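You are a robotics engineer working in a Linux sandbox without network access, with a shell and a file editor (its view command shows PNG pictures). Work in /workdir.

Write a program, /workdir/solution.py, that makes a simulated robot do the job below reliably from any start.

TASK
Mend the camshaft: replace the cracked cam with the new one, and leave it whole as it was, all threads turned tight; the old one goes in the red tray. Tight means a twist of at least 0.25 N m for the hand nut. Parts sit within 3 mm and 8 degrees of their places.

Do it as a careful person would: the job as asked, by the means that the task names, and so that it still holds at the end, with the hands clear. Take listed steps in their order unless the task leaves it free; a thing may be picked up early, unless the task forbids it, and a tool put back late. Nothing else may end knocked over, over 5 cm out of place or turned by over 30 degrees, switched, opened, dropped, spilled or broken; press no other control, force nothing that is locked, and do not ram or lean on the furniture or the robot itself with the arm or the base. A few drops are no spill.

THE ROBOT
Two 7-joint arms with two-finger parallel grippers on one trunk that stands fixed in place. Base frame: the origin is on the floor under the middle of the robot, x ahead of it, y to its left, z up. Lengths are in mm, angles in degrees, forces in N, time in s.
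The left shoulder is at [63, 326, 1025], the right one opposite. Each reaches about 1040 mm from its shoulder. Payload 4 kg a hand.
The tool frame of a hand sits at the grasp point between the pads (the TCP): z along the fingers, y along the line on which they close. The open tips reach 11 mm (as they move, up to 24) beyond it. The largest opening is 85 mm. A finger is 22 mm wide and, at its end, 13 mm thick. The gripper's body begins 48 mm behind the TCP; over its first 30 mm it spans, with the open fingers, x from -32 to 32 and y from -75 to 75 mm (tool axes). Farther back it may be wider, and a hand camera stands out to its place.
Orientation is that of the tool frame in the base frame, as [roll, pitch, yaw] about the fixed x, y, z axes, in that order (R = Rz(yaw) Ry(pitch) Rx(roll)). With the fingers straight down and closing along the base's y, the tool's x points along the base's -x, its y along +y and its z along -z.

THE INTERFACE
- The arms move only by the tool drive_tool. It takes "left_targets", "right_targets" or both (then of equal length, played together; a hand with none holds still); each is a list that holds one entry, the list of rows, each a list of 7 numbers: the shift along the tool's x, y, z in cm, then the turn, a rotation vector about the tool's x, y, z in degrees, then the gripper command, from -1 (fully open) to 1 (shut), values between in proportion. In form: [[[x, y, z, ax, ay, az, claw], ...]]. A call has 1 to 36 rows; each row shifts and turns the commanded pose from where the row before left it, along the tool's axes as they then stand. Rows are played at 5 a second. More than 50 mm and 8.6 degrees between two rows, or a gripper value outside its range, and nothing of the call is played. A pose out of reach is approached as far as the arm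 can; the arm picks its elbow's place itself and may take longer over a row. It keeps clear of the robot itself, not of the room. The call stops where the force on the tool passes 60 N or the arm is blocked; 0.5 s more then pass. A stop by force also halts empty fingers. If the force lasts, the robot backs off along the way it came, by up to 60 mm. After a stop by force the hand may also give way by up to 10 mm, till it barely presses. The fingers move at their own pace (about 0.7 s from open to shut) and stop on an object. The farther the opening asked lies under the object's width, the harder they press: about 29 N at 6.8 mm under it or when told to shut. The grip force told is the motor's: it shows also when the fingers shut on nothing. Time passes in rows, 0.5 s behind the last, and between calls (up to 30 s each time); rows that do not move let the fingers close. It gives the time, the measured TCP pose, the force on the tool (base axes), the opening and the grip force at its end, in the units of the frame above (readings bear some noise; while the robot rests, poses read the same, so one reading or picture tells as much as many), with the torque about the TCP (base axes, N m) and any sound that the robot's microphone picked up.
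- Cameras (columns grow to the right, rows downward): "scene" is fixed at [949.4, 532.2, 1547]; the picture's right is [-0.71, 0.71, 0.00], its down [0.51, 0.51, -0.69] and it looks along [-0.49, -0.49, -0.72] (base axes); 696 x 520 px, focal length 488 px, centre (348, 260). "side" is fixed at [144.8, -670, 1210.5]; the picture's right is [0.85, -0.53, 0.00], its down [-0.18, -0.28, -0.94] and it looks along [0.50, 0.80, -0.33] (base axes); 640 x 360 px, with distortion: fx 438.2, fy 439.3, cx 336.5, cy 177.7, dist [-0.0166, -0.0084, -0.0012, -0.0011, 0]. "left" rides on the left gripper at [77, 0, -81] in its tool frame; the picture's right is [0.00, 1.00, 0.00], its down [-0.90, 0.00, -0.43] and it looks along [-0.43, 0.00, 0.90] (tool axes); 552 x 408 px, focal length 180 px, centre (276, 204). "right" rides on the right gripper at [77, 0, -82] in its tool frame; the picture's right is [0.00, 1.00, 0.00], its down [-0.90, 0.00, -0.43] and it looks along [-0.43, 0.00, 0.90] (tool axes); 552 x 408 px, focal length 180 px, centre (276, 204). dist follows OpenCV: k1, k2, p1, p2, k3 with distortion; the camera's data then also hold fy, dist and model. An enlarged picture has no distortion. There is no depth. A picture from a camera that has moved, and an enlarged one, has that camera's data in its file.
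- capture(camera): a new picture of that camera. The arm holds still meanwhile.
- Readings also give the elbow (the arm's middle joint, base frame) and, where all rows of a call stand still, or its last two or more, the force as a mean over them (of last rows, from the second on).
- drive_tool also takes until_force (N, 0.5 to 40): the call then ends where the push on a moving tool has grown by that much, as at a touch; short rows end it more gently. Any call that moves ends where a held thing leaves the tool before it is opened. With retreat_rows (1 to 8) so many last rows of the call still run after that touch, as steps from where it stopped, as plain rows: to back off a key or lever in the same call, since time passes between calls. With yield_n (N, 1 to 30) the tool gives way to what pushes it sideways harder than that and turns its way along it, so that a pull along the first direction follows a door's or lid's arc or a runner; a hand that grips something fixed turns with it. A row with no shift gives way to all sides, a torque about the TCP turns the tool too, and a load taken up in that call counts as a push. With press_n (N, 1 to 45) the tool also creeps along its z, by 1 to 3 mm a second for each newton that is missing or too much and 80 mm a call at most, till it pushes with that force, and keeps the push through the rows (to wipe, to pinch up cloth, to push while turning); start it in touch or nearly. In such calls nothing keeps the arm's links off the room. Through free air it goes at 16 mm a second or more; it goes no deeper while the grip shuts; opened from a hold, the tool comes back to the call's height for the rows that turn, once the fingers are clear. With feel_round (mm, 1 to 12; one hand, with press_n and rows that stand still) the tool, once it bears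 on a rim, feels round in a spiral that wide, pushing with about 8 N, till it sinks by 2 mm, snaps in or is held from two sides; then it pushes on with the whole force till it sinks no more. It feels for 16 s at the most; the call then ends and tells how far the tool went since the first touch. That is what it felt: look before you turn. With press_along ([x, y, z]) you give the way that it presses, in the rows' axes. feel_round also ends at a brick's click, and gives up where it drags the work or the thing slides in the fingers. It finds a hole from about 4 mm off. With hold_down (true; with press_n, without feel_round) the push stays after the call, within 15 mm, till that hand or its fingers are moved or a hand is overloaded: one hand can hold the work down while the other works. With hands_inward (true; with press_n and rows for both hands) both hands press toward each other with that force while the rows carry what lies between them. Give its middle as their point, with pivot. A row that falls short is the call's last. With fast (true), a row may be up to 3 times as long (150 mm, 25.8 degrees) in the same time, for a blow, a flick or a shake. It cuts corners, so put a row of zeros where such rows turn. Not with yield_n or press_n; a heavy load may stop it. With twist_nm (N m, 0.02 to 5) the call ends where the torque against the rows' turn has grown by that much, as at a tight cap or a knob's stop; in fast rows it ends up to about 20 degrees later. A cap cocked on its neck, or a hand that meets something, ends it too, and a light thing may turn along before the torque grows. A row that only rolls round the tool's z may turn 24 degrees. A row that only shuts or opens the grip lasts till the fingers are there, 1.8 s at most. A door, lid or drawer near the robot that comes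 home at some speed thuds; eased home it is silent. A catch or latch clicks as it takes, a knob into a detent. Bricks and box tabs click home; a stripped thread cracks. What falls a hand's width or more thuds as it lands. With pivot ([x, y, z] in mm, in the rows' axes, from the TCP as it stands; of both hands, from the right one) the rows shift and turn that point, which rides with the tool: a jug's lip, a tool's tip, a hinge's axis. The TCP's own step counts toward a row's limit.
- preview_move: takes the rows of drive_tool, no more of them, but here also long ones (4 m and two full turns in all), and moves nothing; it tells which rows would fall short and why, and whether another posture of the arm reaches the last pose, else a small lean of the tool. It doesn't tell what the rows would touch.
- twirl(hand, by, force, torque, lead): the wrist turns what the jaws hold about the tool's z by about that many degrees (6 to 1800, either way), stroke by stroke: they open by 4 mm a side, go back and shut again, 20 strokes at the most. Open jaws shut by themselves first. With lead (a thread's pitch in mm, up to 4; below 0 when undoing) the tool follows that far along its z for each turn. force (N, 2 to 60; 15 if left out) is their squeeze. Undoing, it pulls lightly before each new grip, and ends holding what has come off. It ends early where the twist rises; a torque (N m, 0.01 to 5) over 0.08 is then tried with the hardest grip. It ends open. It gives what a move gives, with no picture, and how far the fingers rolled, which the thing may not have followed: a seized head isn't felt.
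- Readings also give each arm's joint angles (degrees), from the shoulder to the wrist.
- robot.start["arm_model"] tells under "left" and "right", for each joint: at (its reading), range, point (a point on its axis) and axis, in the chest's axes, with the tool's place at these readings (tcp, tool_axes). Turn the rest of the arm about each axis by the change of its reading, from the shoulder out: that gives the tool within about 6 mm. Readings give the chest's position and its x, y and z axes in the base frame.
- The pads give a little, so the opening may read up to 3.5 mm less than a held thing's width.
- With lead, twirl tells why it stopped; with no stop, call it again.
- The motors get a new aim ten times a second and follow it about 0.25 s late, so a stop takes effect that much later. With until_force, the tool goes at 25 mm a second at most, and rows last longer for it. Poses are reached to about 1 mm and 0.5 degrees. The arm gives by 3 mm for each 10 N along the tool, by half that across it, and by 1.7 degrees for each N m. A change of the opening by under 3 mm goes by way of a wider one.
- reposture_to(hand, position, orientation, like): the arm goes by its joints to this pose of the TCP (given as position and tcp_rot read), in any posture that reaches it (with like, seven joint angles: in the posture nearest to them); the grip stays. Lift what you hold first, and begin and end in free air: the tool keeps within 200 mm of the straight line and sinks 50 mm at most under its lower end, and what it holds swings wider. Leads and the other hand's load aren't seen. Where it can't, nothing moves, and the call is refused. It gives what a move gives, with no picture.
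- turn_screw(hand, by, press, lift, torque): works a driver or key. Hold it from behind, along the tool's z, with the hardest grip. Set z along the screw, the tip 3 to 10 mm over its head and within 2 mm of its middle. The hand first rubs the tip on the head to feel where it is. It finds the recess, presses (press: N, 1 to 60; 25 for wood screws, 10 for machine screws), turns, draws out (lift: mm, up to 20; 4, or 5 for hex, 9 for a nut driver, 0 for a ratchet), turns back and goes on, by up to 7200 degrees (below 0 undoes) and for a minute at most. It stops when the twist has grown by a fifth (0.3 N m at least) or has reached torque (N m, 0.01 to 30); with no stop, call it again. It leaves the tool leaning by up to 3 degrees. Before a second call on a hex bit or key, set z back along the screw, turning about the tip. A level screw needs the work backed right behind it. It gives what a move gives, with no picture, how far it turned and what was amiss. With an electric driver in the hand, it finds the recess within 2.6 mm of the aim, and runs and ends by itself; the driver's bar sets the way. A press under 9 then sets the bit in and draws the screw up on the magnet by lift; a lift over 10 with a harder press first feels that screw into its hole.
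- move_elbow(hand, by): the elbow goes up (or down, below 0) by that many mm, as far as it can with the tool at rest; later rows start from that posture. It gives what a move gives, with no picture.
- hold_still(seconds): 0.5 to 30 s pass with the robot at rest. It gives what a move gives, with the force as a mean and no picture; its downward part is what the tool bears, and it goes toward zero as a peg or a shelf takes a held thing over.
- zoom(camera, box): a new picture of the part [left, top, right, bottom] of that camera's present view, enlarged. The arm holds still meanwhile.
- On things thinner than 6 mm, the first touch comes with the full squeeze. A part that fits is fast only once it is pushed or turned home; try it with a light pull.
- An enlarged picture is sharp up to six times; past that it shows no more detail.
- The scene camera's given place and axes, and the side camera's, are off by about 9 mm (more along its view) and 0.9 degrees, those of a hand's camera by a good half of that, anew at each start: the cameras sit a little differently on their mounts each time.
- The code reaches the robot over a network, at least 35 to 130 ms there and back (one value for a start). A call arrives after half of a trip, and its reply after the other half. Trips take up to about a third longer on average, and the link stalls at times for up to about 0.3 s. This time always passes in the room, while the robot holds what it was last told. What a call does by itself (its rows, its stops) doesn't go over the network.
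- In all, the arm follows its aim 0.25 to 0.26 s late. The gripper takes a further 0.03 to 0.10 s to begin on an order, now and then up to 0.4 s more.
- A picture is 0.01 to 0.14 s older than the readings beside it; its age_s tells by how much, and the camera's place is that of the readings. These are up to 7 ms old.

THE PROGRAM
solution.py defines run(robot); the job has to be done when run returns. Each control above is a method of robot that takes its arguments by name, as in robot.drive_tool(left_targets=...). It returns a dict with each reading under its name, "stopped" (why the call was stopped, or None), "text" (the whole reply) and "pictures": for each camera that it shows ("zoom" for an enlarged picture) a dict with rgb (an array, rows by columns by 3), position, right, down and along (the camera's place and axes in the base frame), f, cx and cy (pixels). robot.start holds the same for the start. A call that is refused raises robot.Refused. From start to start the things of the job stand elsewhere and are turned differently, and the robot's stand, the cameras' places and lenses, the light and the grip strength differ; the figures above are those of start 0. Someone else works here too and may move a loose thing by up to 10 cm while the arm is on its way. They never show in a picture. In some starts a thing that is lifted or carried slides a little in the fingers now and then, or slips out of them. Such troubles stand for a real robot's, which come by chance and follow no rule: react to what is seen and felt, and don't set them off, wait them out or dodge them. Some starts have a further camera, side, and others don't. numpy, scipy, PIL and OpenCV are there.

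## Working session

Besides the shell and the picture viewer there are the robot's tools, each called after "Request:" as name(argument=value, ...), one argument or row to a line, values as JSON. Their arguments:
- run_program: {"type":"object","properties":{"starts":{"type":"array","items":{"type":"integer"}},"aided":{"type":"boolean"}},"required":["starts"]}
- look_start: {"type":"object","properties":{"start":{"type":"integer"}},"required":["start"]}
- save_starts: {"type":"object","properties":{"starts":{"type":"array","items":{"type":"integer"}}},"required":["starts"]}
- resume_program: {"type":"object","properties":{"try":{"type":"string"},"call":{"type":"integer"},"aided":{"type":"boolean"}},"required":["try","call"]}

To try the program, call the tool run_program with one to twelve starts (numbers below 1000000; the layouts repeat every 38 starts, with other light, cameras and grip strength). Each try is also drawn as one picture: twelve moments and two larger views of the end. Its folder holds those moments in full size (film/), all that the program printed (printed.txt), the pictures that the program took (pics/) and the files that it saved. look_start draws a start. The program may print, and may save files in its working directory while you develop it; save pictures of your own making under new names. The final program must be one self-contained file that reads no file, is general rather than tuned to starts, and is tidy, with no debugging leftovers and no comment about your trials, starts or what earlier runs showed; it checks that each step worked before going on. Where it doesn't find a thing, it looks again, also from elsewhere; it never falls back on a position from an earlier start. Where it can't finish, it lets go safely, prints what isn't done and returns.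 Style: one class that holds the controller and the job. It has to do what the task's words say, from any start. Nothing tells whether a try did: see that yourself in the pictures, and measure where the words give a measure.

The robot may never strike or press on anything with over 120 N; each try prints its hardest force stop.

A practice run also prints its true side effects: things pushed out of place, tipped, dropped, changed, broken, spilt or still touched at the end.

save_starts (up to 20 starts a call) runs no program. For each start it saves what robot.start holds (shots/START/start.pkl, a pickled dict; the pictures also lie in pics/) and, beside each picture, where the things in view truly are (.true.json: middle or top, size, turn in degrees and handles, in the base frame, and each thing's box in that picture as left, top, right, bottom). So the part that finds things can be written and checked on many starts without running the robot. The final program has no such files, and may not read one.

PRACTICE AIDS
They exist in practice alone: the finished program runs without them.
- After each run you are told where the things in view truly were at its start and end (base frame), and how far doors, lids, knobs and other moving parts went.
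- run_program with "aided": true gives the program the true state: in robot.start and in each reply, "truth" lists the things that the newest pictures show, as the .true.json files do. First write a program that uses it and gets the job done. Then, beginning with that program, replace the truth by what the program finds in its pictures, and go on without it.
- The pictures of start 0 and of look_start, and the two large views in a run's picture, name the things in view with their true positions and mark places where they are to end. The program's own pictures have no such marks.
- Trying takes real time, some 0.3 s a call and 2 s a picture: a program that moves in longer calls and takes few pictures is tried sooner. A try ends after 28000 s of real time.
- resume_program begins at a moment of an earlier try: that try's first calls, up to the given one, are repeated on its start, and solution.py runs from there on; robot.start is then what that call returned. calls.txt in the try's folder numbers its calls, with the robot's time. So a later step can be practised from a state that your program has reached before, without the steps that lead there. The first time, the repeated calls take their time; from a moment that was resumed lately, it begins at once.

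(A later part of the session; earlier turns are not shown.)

```bash
cd /workdir && cat src/b_vision.py src/b2_table.py
```

```text
    # ------------------------------------------------------------------ pictures

    def view_of(self, picture, camera):
        """A picture with its camera's pose, corrected by that camera's calibration."""
        axes = Rotation.from_matrix(np.column_stack([picture[k] for k in ('right', 'down', 'along')])).as_matrix()
        view = dict(camera=camera, rgb=picture['rgb'], f=picture['f'], told=(np.array(picture['position']), axes),
                    centre=np.array([picture['cx'], picture['cy']]) - 0.5)
        return self.mounted(view, self.mount.get(camera, np.zeros(6)))

    @staticmethod
    def mounted(view, error):
        eye, axes = compose(view['told'], (error[:3], Rotation.from_rotvec(error[3:], degrees=True).as_matrix()))
        return dict(view, eye=eye, axes=axes)

    @staticmethod
    def project(view, points):
        local = (points - view['eye']) @ view['axes']
        return view['f'] * local[..., :2] / np.maximum(local[..., 2:], 1e-3) + view['centre']

    @staticmethod
    def on_plane(view, pixel, z):
        ray = view['axes'] @ np.r_[(np.asarray(pixel) - view['centre']) / view['f'], 1.0]
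        return view['eye'] + ray * (z - view['eye'][2]) / ray[2]

    @staticmethod
    def sample(image, pixels):
        flat = np.clip(pixels, -1e4, 1e4).reshape(-1, pixels.shape[-2], 2).astype(np.float32)
        values = np.concatenate([cv2.remap(image, flat[i:i + 30000], None, cv2.INTER_LINEAR)
                                 for i in range(0, len(flat), 30000)])
        return values.reshape(pixels.shape[:-1] + image.shape[2:])

    @staticmethod
    def grid(middle, half, cell, z):
        steps = np.arange(-half, half + cell / 2, cell)
        x, y = np.meshgrid(middle[0] + steps, middle[1] + steps)
        return np.stack([x, y, np.full_like(x, z)], -1)

    @staticmethod
    def tinted(view, colour):
        """Mask of the pixels of a strong colour."""
        r, g, b = np.moveaxis(cv2.GaussianBlur(view['rgb'].astype(np.float32), (0, 0), 0.7), -1, 0)
        if colour == 'blue':
            return (b > 1.45 * r + 6) & (b > 1.25 * g)
        if colour == 'red':
            return (r > 1.7 * g + 8) & (r > 1.6 * b + 8) & (g < 1.45 * b + 6)
        return (np.minimum(r, g) > 1.45 * b + 15) & (g > 0.8 * r)

    @staticmethod
    def slopes(rgb, sigma):
        """Gradients of the log brightness per colour, and the level of their noise."""
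        image = cv2.GaussianBlur(np.log(rgb.astype(np.float32) + 25), (0, 0), sigma)
        gx, gy = (cv2.Sobel(image, cv2.CV_32F, *d) / 8 for d in ((1, 0), (0, 1)))
        floor = np.percentile(np.sqrt((gx ** 2 + gy ** 2).sum(-1))[::3, ::3], 35)
        return gx, gy, max(float(floor), 0.002 / sigma)

    def directions(self, rgb, sigma):
        """Edge direction as a doubled-angle vector whose length saturates with the contrast."""
        gx, gy, noise = self.slopes(rgb, sigma)
        xx, yy, xy = (gx * gx).sum(-1), (gy * gy).sum(-1), (gx * gy).sum(-1)
        return np.dstack([xx - yy, 2 * xy]) / (xx + yy + (4 * noise) ** 2)[..., None]

    # ------------------------------------------------------------------ fitting a part to a picture

    @staticmethod
    def edges(part, pose, eye, spacing=1.5):
        """Points and tangents, in the part's frame, of the edges that face the eye."""
        eye = pose[1].T @ (eye - pose[0])
        top = part['height'] * UP
        rim, rim_way = contour(part['outline'], spacing)
        bore, bore_way = contour(part['bore'], spacing)
        foot = rim + part['skirt'] * UP
        sight = eye - foot
        flank = (np.cross(rim_way, UP) * sight).sum(1) > 0.12 * np.linalg.norm(sight, axis=1)
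        through = (bore + (eye - bore) * top[2] / max(eye[2], top[2] + 1))[:, :2]
        inside = np.abs(through).max(1) if part['keyed'] else np.linalg.norm(through, axis=1)
        lit = (inside < part['bore'].max() - 0.8) & (part['skirt'] == 0)
        return (np.vstack([part['face'] * rim + top, bore + top, foot[flank], bore[lit]]),
                np.vstack([rim_way, bore_way, rim_way[flank], bore_way[lit]]))

    def outline_in(self, view, points, tangents):
        pixels = self.project(view, points)
        way = self.project(view, points + 0.1 * tangents) - pixels
        way /= np.linalg.norm(way, axis=-1, keepdims=True) + 1e-9
        return pixels, np.stack([way[..., 1], -way[..., 0]], -1)

    def refine(self, view, slopes, part, pose, freedom):
        """Pull a pose onto the nearest edges. freedom: columns of allowed shifts and turns, scaled by their spread."""
        gx, gy, noise = slopes
        scale = view['f'] / np.linalg.norm(pose[0] - view['eye'])
        start, state, quality = pose, np.zeros(freedom.shape[1]), 0.0
        pivot = start[0] + start[1] @ (part['height'] / 2 * UP)

        def posed(values):
            step = freedom @ values
            rotation = cv2.Rodrigues(np.radians(step[3:]))[0]
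            return pivot + rotation @ (start[0] - pivot) + step[:3], rotation @ start[1]

        for reach in (2.5, 2.0, 1.5, 1.2, 1.2, 1.2):
            pose = posed(state)
            points, tangents = self.edges(part, pose, view['eye'])
            pixels, normals = self.outline_in(view, points @ pose[1].T + pose[0], tangents @ pose[1].T)
            span = max(reach * scale, 3.0)
            offsets = np.linspace(-span, span, 41)
            probes = pixels[:, None] + offsets[None, :, None] * normals[:, None]
            across = np.linalg.norm(self.sample(gx, probes) * normals[:, None, :1] +
                                    self.sample(gy, probes) * normals[:, None, 1:], axis=-1)
            best = np.argmax(across * np.exp(-0.7 * (offsets / span) ** 2), axis=1)
            strength = across[np.arange(len(best)), best]
            contrast = strength ** 2 / (strength ** 2 + (3 * noise) ** 2 + np.median(across, axis=1) ** 2)
            miss, tolerance = offsets[best], max(0.3 * scale, 0.8)
            quality = float(np.mean(contrast * np.exp(-0.5 * (miss / tolerance) ** 2)))
            nudged = [posed(state + 1e-3 * e) for e in np.eye(len(state))]
            jacobian = np.column_stack([((self.project(view, points @ r.T + p) - pixels) * normals).sum(1) / 1e-3
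                                        for p, r in nudged])
            step = np.zeros(len(state))
            for width in (span / 2, span / 3, span / 4):
                weight = contrast / (1 + ((miss - jacobian @ step) / width) ** 2) ** 2 / (3 * tolerance) ** 2
                step = np.linalg.solve(jacobian.T @ (weight[:, None] * jacobian) + np.eye(len(state)),
                                       jacobian.T @ (weight * miss) - state)
            state = state + step
        return posed(state), quality

    def fit(self, view, part, guess, seeds, freedom):
        """Best pose of the part, and its quality from 0 to 1, starting from the guess and the likeliest seeds."""
        scale = view['f'] / np.linalg.norm(guess[0] - view['eye'])
        field = self.directions(view['rgb'], max(0.7 * scale, 1.0))
        points, tangents = self.edges(part, guess, view['eye'], 3.0)
        places, rotations = seeds
        pixels, normals = self.outline_in(view, places[:, None] + points @ rotations.transpose(0, 2, 1),
                                          tangents @ rotations.transpose(0, 2, 1))
        seen = self.sample(field, pixels)
        score = (seen[..., 0] * (normals[..., 0] ** 2 - normals[..., 1] ** 2) +
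                 seen[..., 1] * 2 * normals[..., 0] * normals[..., 1]).mean(1)
        starts = [guess]
        for _ in range(5):
            k = int(np.argmax(score))
            starts.append((places[k], rotations[k]))
            score[np.linalg.norm(pixels - pixels[k], axis=-1).max(1) < 2.5 * scale] = -1
        slopes = self.slopes(view['rgb'], max(0.15 * scale, 0.8))
        return max((self.refine(view, slopes, part, start, freedom) for start in starts), key=lambda found: found[1])

    def fit_resting(self, view, part, guess, spread, swing):
        """Fit a part that lies flat within a spread (mm) and a swing (degrees) of the guess."""
        shifts = self.grid((0, 0), spread, 2.0, 0.0).reshape(-1, 3)
        spins = np.arange(-swing, swing + 1, 6.0) if part['keyed'] else [0.0]
        seeds = (np.tile(guess[0] + shifts, (len(spins), 1)),
                 np.repeat([turn(UP, a) @ guess[1] for a in spins], len(shifts), axis=0))
        return self.fit(view, part, guess, seeds, np.diag([5, 5, 0.5, 0.3, 0.3, 8.0 * part['keyed']]))

    def fit_held(self, view, part, guess, tool):
        """Fit a part that may have slid or swivelled between the pads."""
        pinch = guess[0] + guess[1] @ ((part['grip'] + 7) * UP)
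        closing = tool[1][:, 1]
        places, rotations = [], []
        for pitch, spin in itertools.product(np.arange(-24, 25, 6), (-8, 0, 8) if part['keyed'] else (0,)):
            rotation = turn(closing, pitch) @ turn(guess[1][:, 2], spin)
            for ahead, down in itertools.product(np.arange(-12, 13, 2), np.arange(-4, 13, 4)):
                places.append(pinch + rotation @ (guess[0] - pinch) + ahead * np.cross(closing, UP) - down * UP)
                rotations.append(rotation @ guess[1])
        freedom = np.zeros((6, 6))
        freedom[:3, :3] = tool[1] * [4.0, 1.0, 4.0]
        freedom[3:, 3:] = np.column_stack([6 * closing, 0.7 * np.cross(closing, guess[1][:, 2]),
                                           6.0 * part['keyed'] * guess[1][:, 2]])
        slid = self.fit(view, part, guess, (np.array(places), np.array(rotations)), freedom)
        firm = self.fit_resting(view, part, guess, 2, 6)
        return firm if firm[1] > slid[1] - 0.05 else slid

    # ------------------------------------------------------------------ finding the fixture and the tray

    def spot_plate(self, views):
        """Rough middle of the blue plate on the table: the place and height on which the views agree."""
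        masks = [self.tinted(view, 'blue').astype(np.float32) for view in views]
        radius = np.linalg.norm(self.grid((0, 0), 128, 8.0, 0.0), axis=-1)
        inner, outer = (radius < 68) & (radius > 30), (radius > 90) & (radius < 128)
        kernel = (inner / inner.sum() - 2 * outer / outer.sum()).astype(np.float32)
        best = (0.0, None)
        for z in np.arange(600.0, 950.0, 10.0):
            cells = self.grid((500, 0), 800, 8.0, z)
            score = sum(np.maximum(cv2.filter2D(self.sample(mask, self.project(view, cells)), -1, kernel), 0)
                        for view, mask in zip(views, masks))
            if score.max() > best[0]:
                best = (score.max(), cells.reshape(-1, 3)[score.argmax()] - PLATE_TOP * UP)
        return best[1] if best[0] > 0.75 else None

    def bolts_in(self, view):
        """Pixels of the bolt heads: round gaps of the right size in the blue."""
        blue = self.tinted(view, 'blue')
        blue = ndimage.binary_closing(blue, iterations=1)
        labels, count = ndimage.label(ndimage.binary_fill_holes(blue) & ~blue)
        found = []
        for k, box in enumerate(ndimage.find_objects(labels), 1):
            rows, columns = np.nonzero(ndimage.binary_fill_holes(labels[box] == k))
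            pixel = np.array([columns.mean() + box[1].start, rows.mean() + box[0].start])
            here, right, below = (self.on_plane(view, pixel + d, self.table + BOLTS[0, 2]) for d in ((0, 0), (1, 0), (0, 1)))
            spots = np.outer(columns, right - here) + np.outer(rows, below - here)
            radii = 2 * np.sqrt(np.linalg.eigvalsh(np.cov(spots[:, :2].T))) if len(rows) > 20 else np.zeros(2)
            if radii[0] > 5.0 and radii[1] < 8.5 and radii[1] < 1.3 * radii[0]:
                found.append(pixel)
        return found

    def spot_tray(self, views):
        """Pose of the red tray: the rectangle that is red both at the height of its rim and of its foot."""
        cells = self.grid(self.base, 720, 4.0, self.table)
        red = 0.0
        for view in views:
            mask = self.tinted(view, 'red').astype(np.float32)
            red = np.maximum(red, np.minimum(*(self.sample(mask, self.project(view, cells + z * UP))
                                               for z in (TRAY_FLOOR, TRAY_RIM))))
        best = (0.0, None)
        for yaw in np.arange(0, 180, 3.0):
            beyond = (np.abs(self.grid((0, 0), 120, 4.0, 0.0) @ turn(UP, yaw))[..., :2] - TRAY_HALF).max(-1)
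            inside, rim, outside = beyond < 0, (beyond < 0) & (beyond > -10), (beyond > 1) & (beyond < 20)
            kernel = 0.4 * inside / inside.sum() + 0.6 * rim / rim.sum() - 3 * outside / outside.sum()
            score = cv2.filter2D(red, -1, kernel.astype(np.float32))
            if score.max() > best[0]:
                best = (score.max(), (cells.reshape(-1, 3)[score.argmax()], turn(UP, yaw)))
        return best[1] if best[0] > 0.4 else None

    def map_table(self, views):
        """Chart the table round the plate: how far each place is from its borders, and from anything on it."""
        self.cells = self.grid(self.base, 720, 4.0, self.table)
        bare = np.zeros(self.cells.shape[:2], bool)
        for view in views:
            gx, gy, noise = self.slopes(view['rgb'], 1.6)
            smooth = np.sqrt((gx ** 2 + gy ** 2).sum(-1)) < max(3.5 * noise, 0.016)
            smooth = ndimage.binary_erosion(smooth & ~self.tinted(view, 'red'), iterations=2)
            bare |= self.sample(smooth.astype(np.float32), self.project(view, self.cells)) > 0.9
        reach = np.linalg.norm(self.cells - self.base, axis=-1)
        labels, _ = ndimage.label(ndimage.binary_erosion(bare, iterations=3))
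        votes = np.bincount(labels[(reach < 140) & (labels > 0)], minlength=2)
        bare &= ndimage.binary_dilation(np.isin(labels, np.flatnonzero(votes > 0.15 * votes.sum())), iterations=4)
        table = ndimage.binary_fill_holes(ndimage.binary_closing(bare, iterations=3) | (reach < 110))
        self.room = 4 * ndimage.distance_transform_edt(bare)
        self.inland = 4 * (ndimage.distance_transform_edt(table) - ndimage.distance_transform_edt(~table))

    def charted(self, chart, points):
        columns, rows = np.clip(np.round((points[:, :2] - self.cells[0, 0, :2]) / 4), 0, len(chart) - 1).astype(int).T
        return chart[rows, columns]

    def likely_places(self, view, part):
        """Poses on the table at which a picture shows something like the top of the part, likeliest first."""
        cells = self.grid(self.on_plane(view, np.array(view['rgb'].shape[1::-1]) / 2, self.table), 420, 2.0, self.table)
        pixels = self.project(view, cells + part['height'] * UP)
        field = self.sample(self.directions(view['rgb'], 1.0), pixels)
        step = [np.gradient(pixels, axis=k) for k in (1, 0)]
        angle = np.arctan2(field[..., 1], field[..., 0]) / 2
        normal = [np.cos(angle) * s[..., 0] + np.sin(angle) * s[..., 1] for s in step]
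        doubled = 2 * np.arctan2(normal[1], normal[0])
        field = [(np.linalg.norm(field, axis=-1) * f(doubled)).astype(np.float32) for f in (np.cos, np.sin)]
        points, tangents = (np.vstack(both) for both in zip(contour(part['outline'], 1.0), contour(part['bore'], 0.7)))
        yaws = np.arange(0, 360, 8.0) if part['keyed'] else [0.0]
        scores = []
        for yaw in yaws:
            columns, rows = np.round(points @ turn(UP, yaw).T / 2 + 24).astype(int).T[:2]
            doubled = 2 * (np.arctan2(tangents[:, 1], tangents[:, 0]) + np.radians(yaw + 90))
            scores.append(0.0)
            for layer, f in zip(field, (np.cos, np.sin)):
                kernel = np.zeros((49, 49), np.float32)
                np.add.at(kernel, (rows, columns), f(doubled) / len(points))
                scores[-1] = scores[-1] + cv2.filter2D(layer, -1, kernel)
        score, which = np.max(scores, axis=0), np.argmax(scores, axis=0)
        peaks = np.argwhere((score == ndimage.maximum_filter(score, 21)) & (score > 0.4))
        found = [(score[r, c], (cells[r, c], turn(UP, yaws[which[r, c]]))) for r, c in peaks]
        return sorted(found, key=lambda entry: -entry[0])

    def has_colour(self, view, part, pose):
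        """Whether the top of a part at this pose has the part's colour, judged against the table."""
        face = (contour(part['outline'], 3.0)[0] * 0.8 if part['width'] > 30 else contour(circle(13.5), 3.0)[0])
        face, ground = (np.median(self.sample(view['rgb'], self.project(view, points)[None])[0], axis=0) + 10.0 for points in (
            (face + part['height'] * UP) @ pose[1].T + pose[0], contour(circle(50), 8.0)[0] + pose[0]))
        ratio = face / ground
        return part['colour'] == ('brown' if ratio[0] > 1.3 * ratio[2] else 'dark' if ratio.mean() < 0.65 else 'pale')
```

```bash
cd /workdir && cat src/c_survey.py src/d_plan.py
```

```text
    def look(self, point, size, hand=None):
        """An enlarged picture from a hand's camera of a patch of that size round a point."""
        hand = hand or self.hand
        height, width = self.first[hand]['rgb'].shape[:2]
        view = self.mounted(dict(self.first[hand], told=compose(self.pose(hand), self.lens[hand])),
                            self.mount.get(hand, np.zeros(6)))
        depth = max((point - view['eye']) @ view['axes'][:, 2], 20.0)
        half = np.clip(view['f'] * size / 2 / depth, height / 12, height / 2 - 1) * np.array([width / height, 1.0])
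        middle = np.clip(self.project(view, point), half, [width, height] - half)
        box = np.round(np.r_[middle - half, middle + half]).astype(int).tolist()
        return self.view_of(self.robot.zoom(camera=hand, box=box)['pictures']['zoom'], hand)

    def find_fixture(self):
        """Find the plate from where the hands stand, else from a fan of other places."""
        views = list(self.first.values())
        for azimuth in (None, 0, 35, -35):
            if azimuth is not None:
                for hand, side in zip(HANDS, (0, 0) if azimuth == 0 else (10, -10)):
                    lookout = self.shoulder[hand] + 400 * heading(azimuth + side) + 170 * UP
                    self.reposture(hand, (lookout, attitude(azimuth + side, 20)), False)
                views = [self.view_of(self.robot.capture(camera=c)['pictures'][c], c) for c in ('scene',) + HANDS]
            self.base = self.spot_plate(views)
            if self.base is not None:
                self.nose = bearing(self.chest[0] - self.base)
                return
        raise RuntimeError('the camshaft is nowhere to be seen')

    def calibrate(self, hand):
        """Look at the plate's bolts from several sides to fix the plate's pose and the camera's mounting."""
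        outward = self.outward(hand, self.base)
        far = np.linalg.norm((self.base - self.shoulder[hand])[:2]) > 800
        goals = []
        for azimuth, tilt, roll in ((0, 0, 0), (30, 0, -45), (0, 14, 0), (-30, 0, 45), (0, -8, 70), (0, -8, -70)):
            rotation = attitude(outward + azimuth / (1 + far), tilt + (58 if far else 24)) @ turn(UP, roll)
            goals.append((self.base + (150 if far else 110) * UP - 145 * rotation[:, 2], rotation))
        goals = [g for g in goals if self.posture(hand, g, far) is not None]
        if len(goals) < 3:
            raise RuntimeError(f'the {hand} hand cannot get a look at the plate')
        self.engage(hand, far, goals[:1])
        views, sightings = [], []
        for goal in goals:
            if self.in_reach(hand, self.route(goal)):
                self.travel(goal)
                views.append(self.look(self.base + 10 * UP, 200 if self.mount else 250))
                sightings += self.sight_bolts(views[-1])
                self.adjust(hand, sightings)
            if len(sightings) >= 13 and len(views) >= 4:
                break
        if len(sightings) < 8:
            raise RuntimeError(f'the {hand} camera does not show the bolts of the plate')
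        self.read_arrow([self.mounted(view, self.mount[hand]) for view in views])
        self.fixture[hand] = (self.base, self.nose)

    def sight_bolts(self, view):
        """The bolts in a picture, each as (view, place on the plate, pixel)."""
        pixels = self.bolts_in(view)
        spots = np.array([self.on_plane(view, p, self.table + BOLTS[0, 2]) for p in pixels]).reshape(-1, 3)
        if not self.mount:
            pairs = [(a, b) for a, b in itertools.combinations(spots, 2) if abs(np.linalg.norm(a - b) - 150) < 18]
            if not pairs:
                return []
            a, b = pairs[0]
            self.base = np.r_[(a + b)[:2] / 2, self.table]
            self.nose += wrap(bearing(a - b) - 45 - self.nose, 90)
        gaps = [np.linalg.norm(BOLTS @ turn(UP, self.nose).T + self.base - spot, axis=1) for spot in spots]
        return [(view, BOLTS[gap.argmin()], pixel) for pixel, gap in zip(pixels, gaps) if gap.min() < 22]

    def adjust(self, hand, sightings):
        """Least squares over the bolt sightings for the plate's pose and the camera's mounting error."""
        def misses(values):
            out = [(self.project(self.mounted(view, values[4:]), values[:3] + turn(UP, values[3]) @ bolt) - pixel)
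                   * 300 / view['f'] / 0.15 for view, bolt, pixel in sightings]
            return np.concatenate(out + [values[4:] / [6, 6, 6, 0.6, 0.6, 0.6]])

        if len(sightings) >= 2:
            values = least_squares(misses, np.r_[self.base, self.nose, self.mount.get(hand, np.zeros(6))]).x
            values = least_squares(misses, values, loss='cauchy', f_scale=2.0).x
            self.base, self.nose, self.mount[hand] = values[:3], float(values[3]), values[4:]

    def read_arrow(self, views):
        """Settle which side of the plate carries the yellow arrow, along which the noses lie."""
        patch = self.grid((52, 0), 8, 1.0, PLATE_TOP)
        masks = [self.tinted(view, 'yellow').astype(np.float32) for view in views]
        votes = [sum(self.sample(mask, self.project(view, self.base + patch @ turn(UP, self.nose + 90 * k).T)).mean()
                     for view, mask in zip(views, masks)) for k in range(4)]
        if max(votes) > 0.15:
            self.nose = wrap(self.nose + 90 * int(np.argmax(votes)))
        elif not self.fixture:
            raise RuntimeError('the arrow on the plate is not to be seen')

    def overlook(self, aside):
        """Pictures of the table from high above, that far to the left of the camshaft."""
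        ahead, left = heading(self.nose + 180), heading(self.nose - 90)
        middle = self.base + aside * left
        for hand in sorted(HANDS, key=lambda h: np.linalg.norm(self.shoulder[h] - middle)):
            for back in (150, 230):
                goal = (middle - back * ahead + 320 * UP, attitude(self.nose + 180, 22))
                if self.posture(hand, goal, False) is not None and self.engage(hand, False, [goal]):
                    self.travel(goal)
                    self.fingers(85)
                    return [self.look(middle + side * left + 30 * ahead, 520) for side in (-210, 210)]
        return []

    def survey(self):
        """Find the fixture, calibrate both hands on it, and chart the table with the tray and the new cam."""
        self.find_fixture()
        for hand in sorted(HANDS, key=lambda h: -np.linalg.norm(self.shoulder[h] - self.base)):
            if hand not in self.fixture:
                self.calibrate(hand)
        views = self.overlook(0)
        if not views:
            raise RuntimeError('neither hand can get a view of the table')
        self.map_table(views)
        self.tray = self.spot_tray(views)
        self.identify(self.spare, views)

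    def sight(self, part, guess, spread=10, swing=18):
        """The pose of a part that lies about as guessed, or None."""
        view = self.look(guess[0] + guess[1] @ [12.0 * part['keyed'], 0, part['height'] / 2], 125)
        pose, quality = self.fit_resting(view, part, guess, spread, swing)
        return pose if quality > 0.38 and (part['where'] == 'tray' or self.has_colour(view, part, pose)) else None

    def identify(self, part, views):
        """Take a closer look at what resembles the part in these pictures, and note where it is."""
        others = [self.place_of(p)[0] for p in self.parts if p is not part and p['where']]
        found = sorted((entry for view in views for entry in self.likely_places(view, part)), key=lambda entry: -entry[0])
        found = [pose for _, pose in found if all(np.linalg.norm((pose[0] - p)[:2]) > 28 for p in others + [self.base])]
        for guess in found[:4]:
            pose = self.sight(part, guess)
            if pose:
                part.update(where='table', pose=pose)
                return True
        return False

    def search(self, part):
        """Look for a part from above, first where it was last."""
        last = 0.0 if part['pose'] is None else (part['pose'][0] - self.base) @ heading(self.nose - 90)
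        for aside in (0.6 * last, 260, -260, 0):
            if self.identify(part, self.overlook(aside)):
                return
        raise RuntimeError(f"the {part['name']} is nowhere to be seen")

    def find_tray(self):
        for aside in (0, -260, 260):
            self.tray = self.spot_tray(self.overlook(aside))
            if self.tray:
                return
        raise RuntimeError('the red tray is nowhere to be seen')

    # ------------------------------------------------------------------ planning

    @staticmethod
    def grasp(part, pose, style, azimuth):
        """Tool pose whose pads meet a part on its axis, with the finger tips at its grip height."""
        tilt, higher = style
        rotation, inset = attitude(azimuth, tilt), 11 * min(tilt / 45, 1)
        height = part['grip'] + higher + (11 - inset) * np.sin(np.radians(tilt))
        return pose[0] + height * UP - rotation @ [-inset, 0, tip_reach(part['width'])], rotation

    def on_axis(self, position):
        return np.linalg.norm((position - self.base)[:2]) < 10

    def headroom(self, position):
        """How far a part rises from this place before it moves sideways."""
        return self.table + STUD_TOP + 14 - position[2] if self.on_axis(position) else TRAY_RIM + 12

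    def strain(self, part, position, manner, azimuths):
        """Rough cost of grasps at a place from several azimuths: how far the arm twists and stretches."""
        hand, _, (tilt, higher) = manner
        off = np.abs(wrap(azimuths - self.outward(hand, position)))
        lean, angles = np.radians(tilt), np.radians(azimuths)
        along = np.column_stack([np.sin(lean) * np.cos(angles), np.sin(lean) * np.sin(angles), -np.cos(lean) + 0 * angles])
        reach = np.linalg.norm(position + (30 + self.headroom(position)) * UP - 330 * along - self.shoulder[hand], axis=1)
        allowed = not self.on_axis(position) or (tilt in part['tilts'] and not higher)
        possible = allowed & (reach < 740) & (off <= (140 if tilt < 30 else 105 - tilt))
        return np.where(possible, off / (90 - tilt) + np.maximum(reach - 630, 0) / 60, np.inf)

    def hindrance(self, part, position, manner, azimuth):
        """Further cost of one grasp, from the gap round the open hand; infinite where the arm cannot take it."""
        hand, flipped, style = manner
        tool = self.grasp(part, (position, None), style, azimuth)
        prisms = [p for p in self.obstacles(but=part) if p[0][2] > position[2] + part['grip'] + style[1] - 1]
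        gap = self.clearance(self.hull(part['width'] + 20) @ tool[1].T + tool[0], prisms)
        lifts = (0, self.headroom(position), max(self.table + 170 - tool[0][2], 0))
        if gap < 3 or any(self.posture(hand, raised(tool, z), flipped) is None for z in lifts):
            return np.inf
        return max(11 - gap, 0) / 1.5

    def spots(self, part):
        """Places on the bare table, clear of everything else, as (cost, position), best first."""
        cells = self.cells[::3, ::3][self.room[::3, ::3] > 42]
        cells = cells[np.linalg.norm(cells - self.base, axis=1) < 460]
        costs = np.linalg.norm(cells - self.base, axis=1) / 90 + np.maximum(110 - self.charted(self.inland, cells), 0) / 35
        prisms, spots = self.obstacles(but=part), []
        for k in np.argsort(costs):
            position = np.r_[cells[k, :2], self.table]
            if (len(spots) < 36 and all(np.linalg.norm(position - other) > 50 for _, other in spots)
                    and self.clearance(position[None] - 200 * UP, prisms, terrain=False) > 68 + 12 * part['keyed']):
                spots.append((costs[k], position))
        return spots

    def plans(self, part, where):
        """First legs of the cheapest ways to take a part somewhere, regrasping on the table where one grasp will not do.

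        The search runs over places and yaws in steps of 10 degrees, and checks a grasp in full only once a way uses it.
        A leg is (hand, flipped wrist, style, azimuth at the start, kind of goal, pose there, azimuth there).
        """
        start = self.place_of(part)
        places = [(None, 0.0, start[0])] + [('table', *spot) for spot in self.spots(part)]
        if where == 'shaft':
            places.append((where, 0.0, self.seat_of(part)[0]))
        elif where == 'tray':
            places += [(where, abs(x) / 30, self.tray[0] + self.tray[1] @ [x, 0, TRAY_FLOOR]) for x in (0, -15, 15)]
        kinds, tolls, positions = (np.array(column) for column in zip(*places))
        manners = [(h, f, s) for h in HANDS for f in (False, True) for s in STYLES if s[0] >= 30 or not f]
        steps = np.arange(36)
        twists = steps[np.abs(wrap(10 * steps, 180)) <= 30] if part['keyed'] else steps
        first = int(round((bearing(start[1][:, 0]) - self.nose) / 10)) % 36
        azimuths = np.tile(self.nose + 10.0 * steps, (len(places), 1))
        azimuths[0] += wrap(bearing(start[1][:, 0]) - azimuths[0, first])
        cost = np.array([[self.strain(part, p, m, a) for m in manners] for p, a in zip(positions, azimuths)])
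        holding = (np.array([4 + STYLES[s] + 0.8 * (h != self.hand) + 1.5 * (f != (s[0] > 45)) for h, f, s in manners])[:, None]
                   + part['keyed'] * np.abs(wrap(10 * twists, 180)) / 50)
        askew = np.where((steps == 0) | (where != 'shaft'), 0.0, np.inf if part['keyed'] else 3.0)
        final = np.where(kinds == where, tolls, np.inf)[:, None] + askew
        checked = set()
        while True:
            to_go, levels = final, []
            for _ in range(3):
                put = cost[:, :, None] + to_go[:, None, (steps - twists[:, None]) % 36]
                take = cost[:, :, (steps + twists[:, None]) % 36] + (put.min((0, 3)) + holding)[..., None]
                to_go = np.minimum(final, np.where((kinds == 'table')[:, None], take.min((1, 2)) + tolls[:, None], np.inf))
                levels.insert(0, (take, put))
            if take[0, :, :, first].min() == np.inf:
                return
            place, yaw, grasps = 0, first, []
            for take, put in levels:
                m, t = np.unravel_index(take[place, :, :, yaw].argmin(), holding.shape)
                goal, a = np.unravel_index(put[:, m, t].argmin(), azimuths.shape)
                grasps += [(place, m, (yaw + twists[t]) % 36), (goal, m, a)]
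                place, yaw = goal, (a - twists[t]) % 36
                if final[place, yaw] < np.inf:
                    break
            for p, m, a in set(grasps) - checked:
                cost[p, m, a] += self.hindrance(part, positions[p], manners[m], azimuths[p, a])
            if checked.issuperset(grasps):
                (_, m, a), (goal, _, b) = grasps[:2]
                pose = (positions[goal], turn(UP, azimuths[goal, b] - azimuths[0, a]) @ start[1])
                yield *manners[m], azimuths[0, a], kinds[goal], pose, azimuths[goal, b]
                cost[0, m] += 2.0
                cost[goal, m] += 1.0
            checked.update(grasps)
```

```bash
cd /workdir && cat src/e_job.py dev/dbg.py dev/show.py
```

```text
    # ------------------------------------------------------------------ handling a part

    def carried(self):
        return compose(self.aim[self.hand], self.hold)

    def carrying(self, pose):
        """Tool pose that puts the held part at a pose."""
        return compose(pose, invert(self.hold))

    def regard(self):
        """See how the held part sits in the fingers."""
        part, tool = self.held, self.pose(self.hand)
        guess = compose(tool, self.hold)
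        view = self.look(guess[0] + guess[1] @ [12.0 * part['keyed'], 0, 0.7 * part['height']], 105)
        pose, quality = self.fit_held(view, part, guess, tool)
        if quality < 0.33:
            raise RuntimeError(f"the {part['name']} cannot be made out in the fingers")
        self.hold = compose(invert(tool), pose)

    def ease(self):
        """Give way to what pushes on the hand."""
        hand = self.hand
        for _ in range(3):
            self.call('hold_still', seconds=0.5)
            push = self.force(hand)
            if np.linalg.norm(push) < 3.0:
                break
            self.move((self.aim[hand][0] + np.clip(0.2 * push, -1.5, 1.5), self.aim[hand][1]))

    def slide(self, foot):
        """Slide the held part along the shaft toward that height, easing off what rubs. Returns the way left."""
        for _ in range(8):
            if not self.move(raised(self.aim[self.hand], foot - self.carried()[0][2]), stride=5.0, touch=6):
                return 0.0
            left = abs(foot - self.carried()[0][2])
            if left < 6.5:
                break
            self.ease()
        return left

    def let_go(self):
        """Open the fingers and rise clear of the part."""
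        part, pose, self.held = self.held, self.carried(), None
        self.fingers(part['width'] + 20)
        self.rise(part, pose)

    def rise(self, part, pose):
        hand = self.hand
        clear = max(pose[0][2] + part['height'], self.table + STUD_TOP * self.on_axis(pose[0])) + 25
        tips = self.aim[hand][0][2] + tip_reach(part['width']) * self.aim[hand][1][2, 2]
        if tips < clear and self.move(raised(self.aim[hand], clear - tips), stride=5.0, touch=15):
            raise RuntimeError('the hand caught on something on its way up')

    def pick(self, part, style, azimuth):
        """Take hold of a part and lift it clear. Returns False where it is no longer where it was."""
        pose, origin = self.place_of(part), part['where']
        self.fingers(part['width'] + 20)
        above = max(part['height'], (self.table + STUD_TOP - pose[0][2]) * (origin == 'shaft')) + 22 - part['grip']
        self.travel(raised(self.grasp(part, pose, style, azimuth), above))
        if origin != 'shaft':
            seen = self.sight(part, pose)
            part.update(where=origin if seen else None, pose=seen or pose)
            if not seen:
                return False
            azimuth += part['keyed'] * wrap(bearing(seen[1][:, 0]) - bearing(pose[1][:, 0]))
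            pose = (np.r_[seen[0][:2], pose[0][2]], turn(UP, bearing(seen[1][:, 0])))
            self.move(raised(self.grasp(part, pose, style, azimuth), above))
        tool = self.grasp(part, pose, style, azimuth)
        blocked = self.move(tool, stride=5.0, touch=7)
        if not blocked and origin == 'shaft' and part is self.nut:
            self.undo(tool)
            pose = raised(pose, 10.0)
        if blocked or abs(self.fingers(part['width'] - 12) - part['width']) > 3.5:
            part.update(where=None, pose=pose)
            self.fingers(part['width'] + 20)
            self.rise(part, pose)
            raise RuntimeError(f"the fingers did not get hold of the {part['name']}")
        self.held, self.hold = part, compose(invert(self.pose(self.hand)), pose)
        part['where'] = 'hand'
        if origin == 'shaft':
            self.ease()
        self.lift()
        return True

    def lift(self):
        """Raise the held part off the table, or off the shaft."""
        pose = self.carried()
        if not self.on_axis(pose[0]):
            self.move(raised(self.aim[self.hand], max(self.table + 25 - pose[0][2], 0)), stride=10.0)
        elif self.slide(max(self.table + STUD_TOP + 14, pose[0][2])) > 6.5:
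            raise RuntimeError(f"the {self.held['name']} sticks on the shaft")
        if self.held is self.nut:
            self.unwind(self.hand)

    def check_tray(self):
        """Make sure that the tray is still under the hand."""
        before, self.tray = self.tray, self.spot_tray([self.look(self.tray[0], 600)])
        if (self.tray is None or np.linalg.norm(self.tray[0] - before[0]) > 12
                or abs(wrap(bearing(self.tray[1][:, 0]) - bearing(before[1][:, 0]), 180)) > 12):
            raise RuntimeError('the tray is no longer where it was')

    def lay(self, goal, where):
        """Set the held part down on the table or in the tray."""
        part = self.held
        above = raised(goal, TRAY_RIM + 12 if where == 'tray' else 25)
        self.travel(self.carrying(above))
        if where == 'tray':
            self.check_tray()
        self.regard()
        self.move(self.carrying(above))
        touched = self.move(self.carrying(raised(goal, -6)), stride=4.0, touch=3)
        if not touched or self.carried()[0][2] > goal[0][2] + 5:
            self.room[np.linalg.norm(self.cells - goal[0], axis=-1) < 50] = 0
            raise RuntimeError(f"the {part['name']} did not come to rest where it should")
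        pose = (np.r_[self.carried()[0][:2], goal[0][2]], goal[1])
        part.update(where=where, pose=pose)
        self.let_go()
        seen = self.sight(part, pose)
        part.update(where=where if seen else None, pose=seen or pose)

    def mount_on(self, yaw):
        """Slide the held part down the shaft to its seat."""
        part = self.held
        seat = (self.seat_of(part)[0], turn(UP, self.nose if part['keyed'] else yaw))
        above = raised(seat, self.headroom(seat[0]))
        self.travel(self.carrying(above))
        for _ in range(3):
            self.regard()
            self.move(self.carrying(above))
            if part is self.nut:
                if self.start_nut():
                    return
            elif 1.0 < self.slide(seat[0][2] - 4) < 6.5:
                part['where'] = 'shaft'
                self.let_go()
                return
            self.lift()
        raise RuntimeError(f"the {part['name']} does not go down to its seat")

    # ------------------------------------------------------------------ the hand nut

    def twirl(self, tool, by, torque):
        """Turn the nut from a grasp; returns the angle rolled and why it stopped."""
        hand = self.hand
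        reply = self.call('twirl', hand=hand, by=by, force=30, torque=torque, lead=np.sign(by) * PITCH)
        self.aim[hand] = self.pose(hand)
        self.claw[hand] = float(1 - 2 * self.now[hand + '_opening'] / 85)
        return reply['fingers rolled'], str(reply['stopped'] or '')

    def undo(self, tool):
        """Unscrew the nut from this grasp, till it is free in the fingers."""
        self.tight, turned = False, 0.0
        for _ in range(8):
            rolled, why = self.twirl(tool, -720, 1.0)
            turned -= rolled
            if 'come off' in why:
                return
            self.fingers(self.nut['width'] + 20)
            self.unwind(self.hand)
            self.move(raised(tool, min(turned / 360 * PITCH, 10)))
        raise RuntimeError('the hand nut does not come off')

    def start_nut(self):
        """Lower the held nut onto the stud and screw it home. Returns False where it does not find the stud."""
        nut, hand = self.nut, self.hand
        self.move(raised(self.aim[hand], self.table + STUD_TOP + 3 - self.carried()[0][2]), stride=5.0, touch=3)
        self.slide(self.table + nut['seat'] + 6)
        rest = self.carried()[0][2] - self.table - nut['seat']
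        if rest > 13:
            return False
        nut['where'], self.held = 'shaft', None
        self.fingers(nut['width'] + 20)
        tool, turned = self.grasp(nut, self.seat_of(nut), (0, 0.0), bearing(self.aim[hand][1][:, 0])), 0.0
        for _ in range(8):
            self.move(raised(tool, max(rest - turned / 360 * PITCH, 0)))
            rolled, why = self.twirl(tool, 720, 0.45)
            turned += rolled
            self.fingers(nut['width'] + 20)
            self.unwind(hand)
            if why:
                break
        self.tight = True
        self.rise(nut, self.seat_of(nut))
        return True

    # ------------------------------------------------------------------ the job

    def transfer(self, part, where):
        """Take a part to the table, the tray or the shaft; where one grasp cannot do that, a step toward it."""
        start = self.place_of(part)
        for hand, flipped, style, azimuth, kind, goal, facing in itertools.islice(self.plans(part, where), 4):
            take, put = self.grasp(part, start, style, azimuth), self.grasp(part, goal, style, facing)
            high = max(tool[0][2] + self.headroom(pose[0]) for tool, pose in ((take, start), (put, goal)))
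            over = [raised(tool, high - tool[0][2]) for tool in (take, put)]
            if self.engage(hand, flipped, [over[0], take, *over, put]):
                if not self.pick(part, style, azimuth):
                    return None
                return self.mount_on(bearing(goal[1][:, 0])) if kind == 'shaft' else self.lay(goal, kind)
        raise RuntimeError(f"neither hand can take the {part['name']} to the {where}")

    def set_aside(self):
        """Put the held part down on a free place that the hand reaches as it is."""
        part, hand = self.held, self.hand
        self.lift()
        facing = bearing(self.aim[hand][1][:, 0]) - self.outward(hand, self.aim[hand][0])
        twist = bearing(self.aim[hand][1][:, 0]) - bearing(self.carried()[1][:, 0])
        for _, position in self.spots(part):
            goal = (position, turn(UP, self.outward(hand, position) + 0.5 * wrap(facing) - twist))
            if self.in_reach(hand, self.route(self.carrying(goal))):
                return self.lay(goal, 'table')
        raise RuntimeError(f"there is no place in reach for the {part['name']}")

    def next_move(self):
        """The next part to handle and where it goes, or None when the job is done."""
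        if self.cracked['where'] != 'tray':
            for part in (self.nut, self.bush, self.cam, self.spacer):
                if part['where'] == 'shaft':
                    return part, 'table'
            return self.cracked, 'tray'
        for part in (self.spare, self.spacer, self.cam, self.bush, self.nut):
            if part['where'] != 'shaft':
                return part, 'shaft'
        return None

    def step(self):
        """Do the next thing that the state of the work calls for."""
        lost = [part for part in self.parts if part['where'] is None]
        if self.inland is None:
            self.survey()
        elif self.held:
            self.set_aside()
        elif lost:
            self.search(lost[0])
        elif self.tray is None:
            self.find_tray()
        else:
            self.transfer(*self.next_move())

    def run(self):
        setbacks = 0
        for _ in range(60):
            if not self.next_move() or setbacks > 10:
                break
            try:
                self.step()
            except (RuntimeError, self.robot.Refused) as trouble:
                setbacks += 1
                print(f'Setback: {trouble}')
        for hand in HANDS:
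            self.withdraw(hand)
        print('Done.' if not self.next_move() else 'Not done.')


def run(robot):
    CamshaftRepair(robot).run()


import pickle as _pk, time as _tm, traceback as _tb
np.set_printoptions(precision=1, suppress=True, linewidth=200)
class Dev(CamshaftRepair):
    LOG=[]; N=0
    def say(s,*a):
        line=f"[{s.now['time']:.0f} #{s.N}] "+' '.join(str(x) for x in a)
        open('trace.txt','a').write(line+'\n')
    def snap(s):
        s.now.pop('pictures',None)
        return {k:_pk.loads(_pk.dumps(v)) for k,v in s.__dict__.items() if k not in('robot','cells','room','inland','say')}
    def step(s):
        s.LOG.append(('state',s.N,s.snap()))
        try: return super().step()
        except Exception as e:
            s.say('EXC',repr(e)); raise
    def call(s,control,**a):
        r=super().call(control,**a)
        if control in('twirl','reposture_to'): s.say(control,a.get('by'),a['hand'],r.get('fingers rolled'),r['stopped'],np.array(r[a['hand']+'_position']),r[a['hand']+'_joint angles'],r[a['hand']+'_opening'],r[a['hand']+'_ft_torque'],[l for l in r['text'].split('\n') if l.split(':')[0] not in r or 'sound' in l])
        elif control=='hold_still': s.say('  still',s.force(s.hand),r[s.hand+'_ft_torque'])
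        elif r['stopped'] or 'sound' in r['text'] or 'heard' in r['text']: s.say('  stop',str(r['stopped']).replace('the force on the tool changed by as much as was asked','TOUCH').replace("; the commanded pose now lies on the row's line, as far along as the tool got",''),np.array(r[s.hand+'_position']),r[s.hand+'_force'],r[s.hand+'_ft_torque'],r[s.hand+'_opening'],[l for l in r['text'].split('\n') if 'sound' in l or 'heard' in l])
        return r
    def calibrate(s,h):
        super().calibrate(h); s.say('cal',h,s.base,round(s.nose,1),s.mount[h])
    def transfer(s,p,w):
        s.say('== transfer',p['name'],p['where'],'->',w,s.place_of(p)[0],round(bearing(s.place_of(p)[1][:,0]))); return super().transfer(p,w)
    def engage(s,h,f,g):
        r=super().engage(h,f,g); s.say('engage',h,f,r,s.now[h+'_joint angles']); return r
    def pick(s,p,t,a):
        s.say('pick',p['name'],t,round(a)); r=super().pick(p,t,a); s.say('picked',r,s.now[s.hand+'_opening'],s.now[s.hand+'_joint angles']); return r
    def lay(s,g,w):
        s.say('lay',w,g[0],round(bearing(g[1][:,0]))); return super().lay(g,w)
    def slide(s,f):
        r=super().slide(f); s.say('slide to',round(f-s.table,1),'left',round(r,1),'part-base',s.carried()[0]-s.base); return r
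    def spot_tray(s,v):
        r=super().spot_tray(v); s.LOG.append(('tray',s.N,v,r)); s.say('tray',r and (r[0],round(bearing(r[1][:,0])))); return r
    def fit_held(s,v,p,g,t):
        s.quiet=True; r=super().fit_held(v,p,g,t); s.quiet=False; s.LOG.append(('held',s.N,v,p['name'],g,t,r))
        s.say('fit_held',p['name'],'q',round(r[1],2),'shift',r[0][0]-g[0],'rot',rotvec(r[0][1]@g[1].T)); return r
    def fit_resting(s,v,p,g,*a):
        r=super().fit_resting(v,p,g,*a)
        if getattr(s,'quiet',0): s.say('    firm q',round(r[1],2)); return r
        s.LOG.append(('rest',s.N,v,p['name'],g,a,r))
        s.say('fit_rest',p['name'],'q',round(r[1],2),r[0][0],'shift',r[0][0]-g[0],'rot',rotvec(r[0][1]@g[1].T),s.has_colour(v,p,r[0])); return r
    def overlook(s,a):
        r=super().overlook(a); s.LOG.append(('over',s.N,r)); return r

class Count:
    def __init__(s,r): s.r=r; s.start=r.start; s.Refused=r.Refused
    def __getattr__(s,k):
        f=getattr(s.r,k)
        def g(**a):
            Dev.N+=1; return f(**a)
        return g

def run(robot):
    x=Dev(Count(robot))
    try: x.run()
    except Exception: x.say(_tb.format_exc()); print('CRASH',_tb.format_exc()[-150:])
    finally: _pk.dump(dict(log=Dev.LOG,maps=(x.cells,x.room,x.inland),end=x.snap()),open('log.pkl','wb'))

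import pickle,cv2,numpy as np,sys
sys.path.insert(0,'/workdir/dev')
from sol import *
SH={'cracked cam':CAM,'new cam':CAM,'upper cam':CAM,'spacer tube':SPACER,'bearing bush':BUSH,'hand nut':NUT}
def draw(v,name,pose,txt,w=400):
    x=CamshaftRepair.__new__(CamshaftRepair)
    im=np.ascontiguousarray(v['rgb'][...,::-1]).copy()
    pts,_=x.edges(SH[name],pose,v['eye'],3.0)
    for p in x.project(v,pts@pose[1].T+pose[0]): cv2.circle(im,tuple(int(round(c)) for c in np.clip(p,-999,9999)),1,(0,255,0),-1)
    im=cv2.resize(im,(w,int(w*.74)),interpolation=cv2.INTER_AREA); cv2.putText(im,txt,(4,16),0,0.5,(0,255,255),1); return im
def mont(ims,n=4):
    while len(ims)%n: ims.append(ims[0]*0)
    cv2.imwrite('/workdir/dev/m.png',np.vstack([np.hstack(ims[k:k+n]) for k in range(0,len(ims),n)]))
if __name__=='__main__':
    ims=[]
    for a in sys.argv[1:]:
        run,*sel=a.split(':'); L=pickle.load(open(f'/workdir/runs/{run}/log.pkl','rb'))['log']
        for e in L:
            if e[0] in('held','rest') and (not sel or any(s==str(e[1]) or s==e[3].split()[0] for s in sel[0].split(','))):
                ims.append(draw(e[2],e[3],e[-1][0],f"{run[4:]} #{e[1]} {e[0]} {e[-1][1]:.2f}"))
    mont(ims)
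```

```bash
cd /workdir && ls runs | tail -30; cat runs/011*3/trace.txt 2>/dev/null | head -5; ls runs/011* | head -40
```

```text
003_start14
004_start0
005_start0
006_start0
007_start0
008_start0
009_start0
009_start10
009_start13
009_start14
009_start20
009_start3
009_start30
009_start32
009_start4
009_start6
010_start0
010_start10
010_start14
010_start3
011_start3
011_start38
011_start42
011_start44
011_start48
011_start52
[11 #4] engage left False True [20.5, 22.4, -19.2, 68.2, 7.2, 90.4, 141.6]
[34 #16] cal left [ 635.3 -100.5  739.5] -179.9 [-2.7  4.  -4.  -0.2  0.1 -0.2]
[42 #19] engage right False True [-65.2, 7.3, -41.0, 88.3, 4.8, 86.1, -4.1]
[62 #32] cal right [635.3 -99.8 739. ] -179.6 [ 2.1 -0.8  6.2 -0.3  0.1  0.1]
[62 #33] engage right False True [0.1, 32.7, -35.6, 81.3, 24.3, 56.6, -87.6]
runs/011_start3:
calls.txt
film
film.png
log.pkl
pics
printed.txt
solution.py
trace.txt

runs/011_start38:
calls.txt
film
film.png
log.pkl
pics
printed.txt
solution.py
trace.txt

runs/011_start42:
calls.txt
film
film.png
log.pkl
pics
printed.txt
solution.py
trace.txt

runs/011_start44:
calls.txt
film
film.png
log.pkl
pics
printed.txt
solution.py
trace.txt
```

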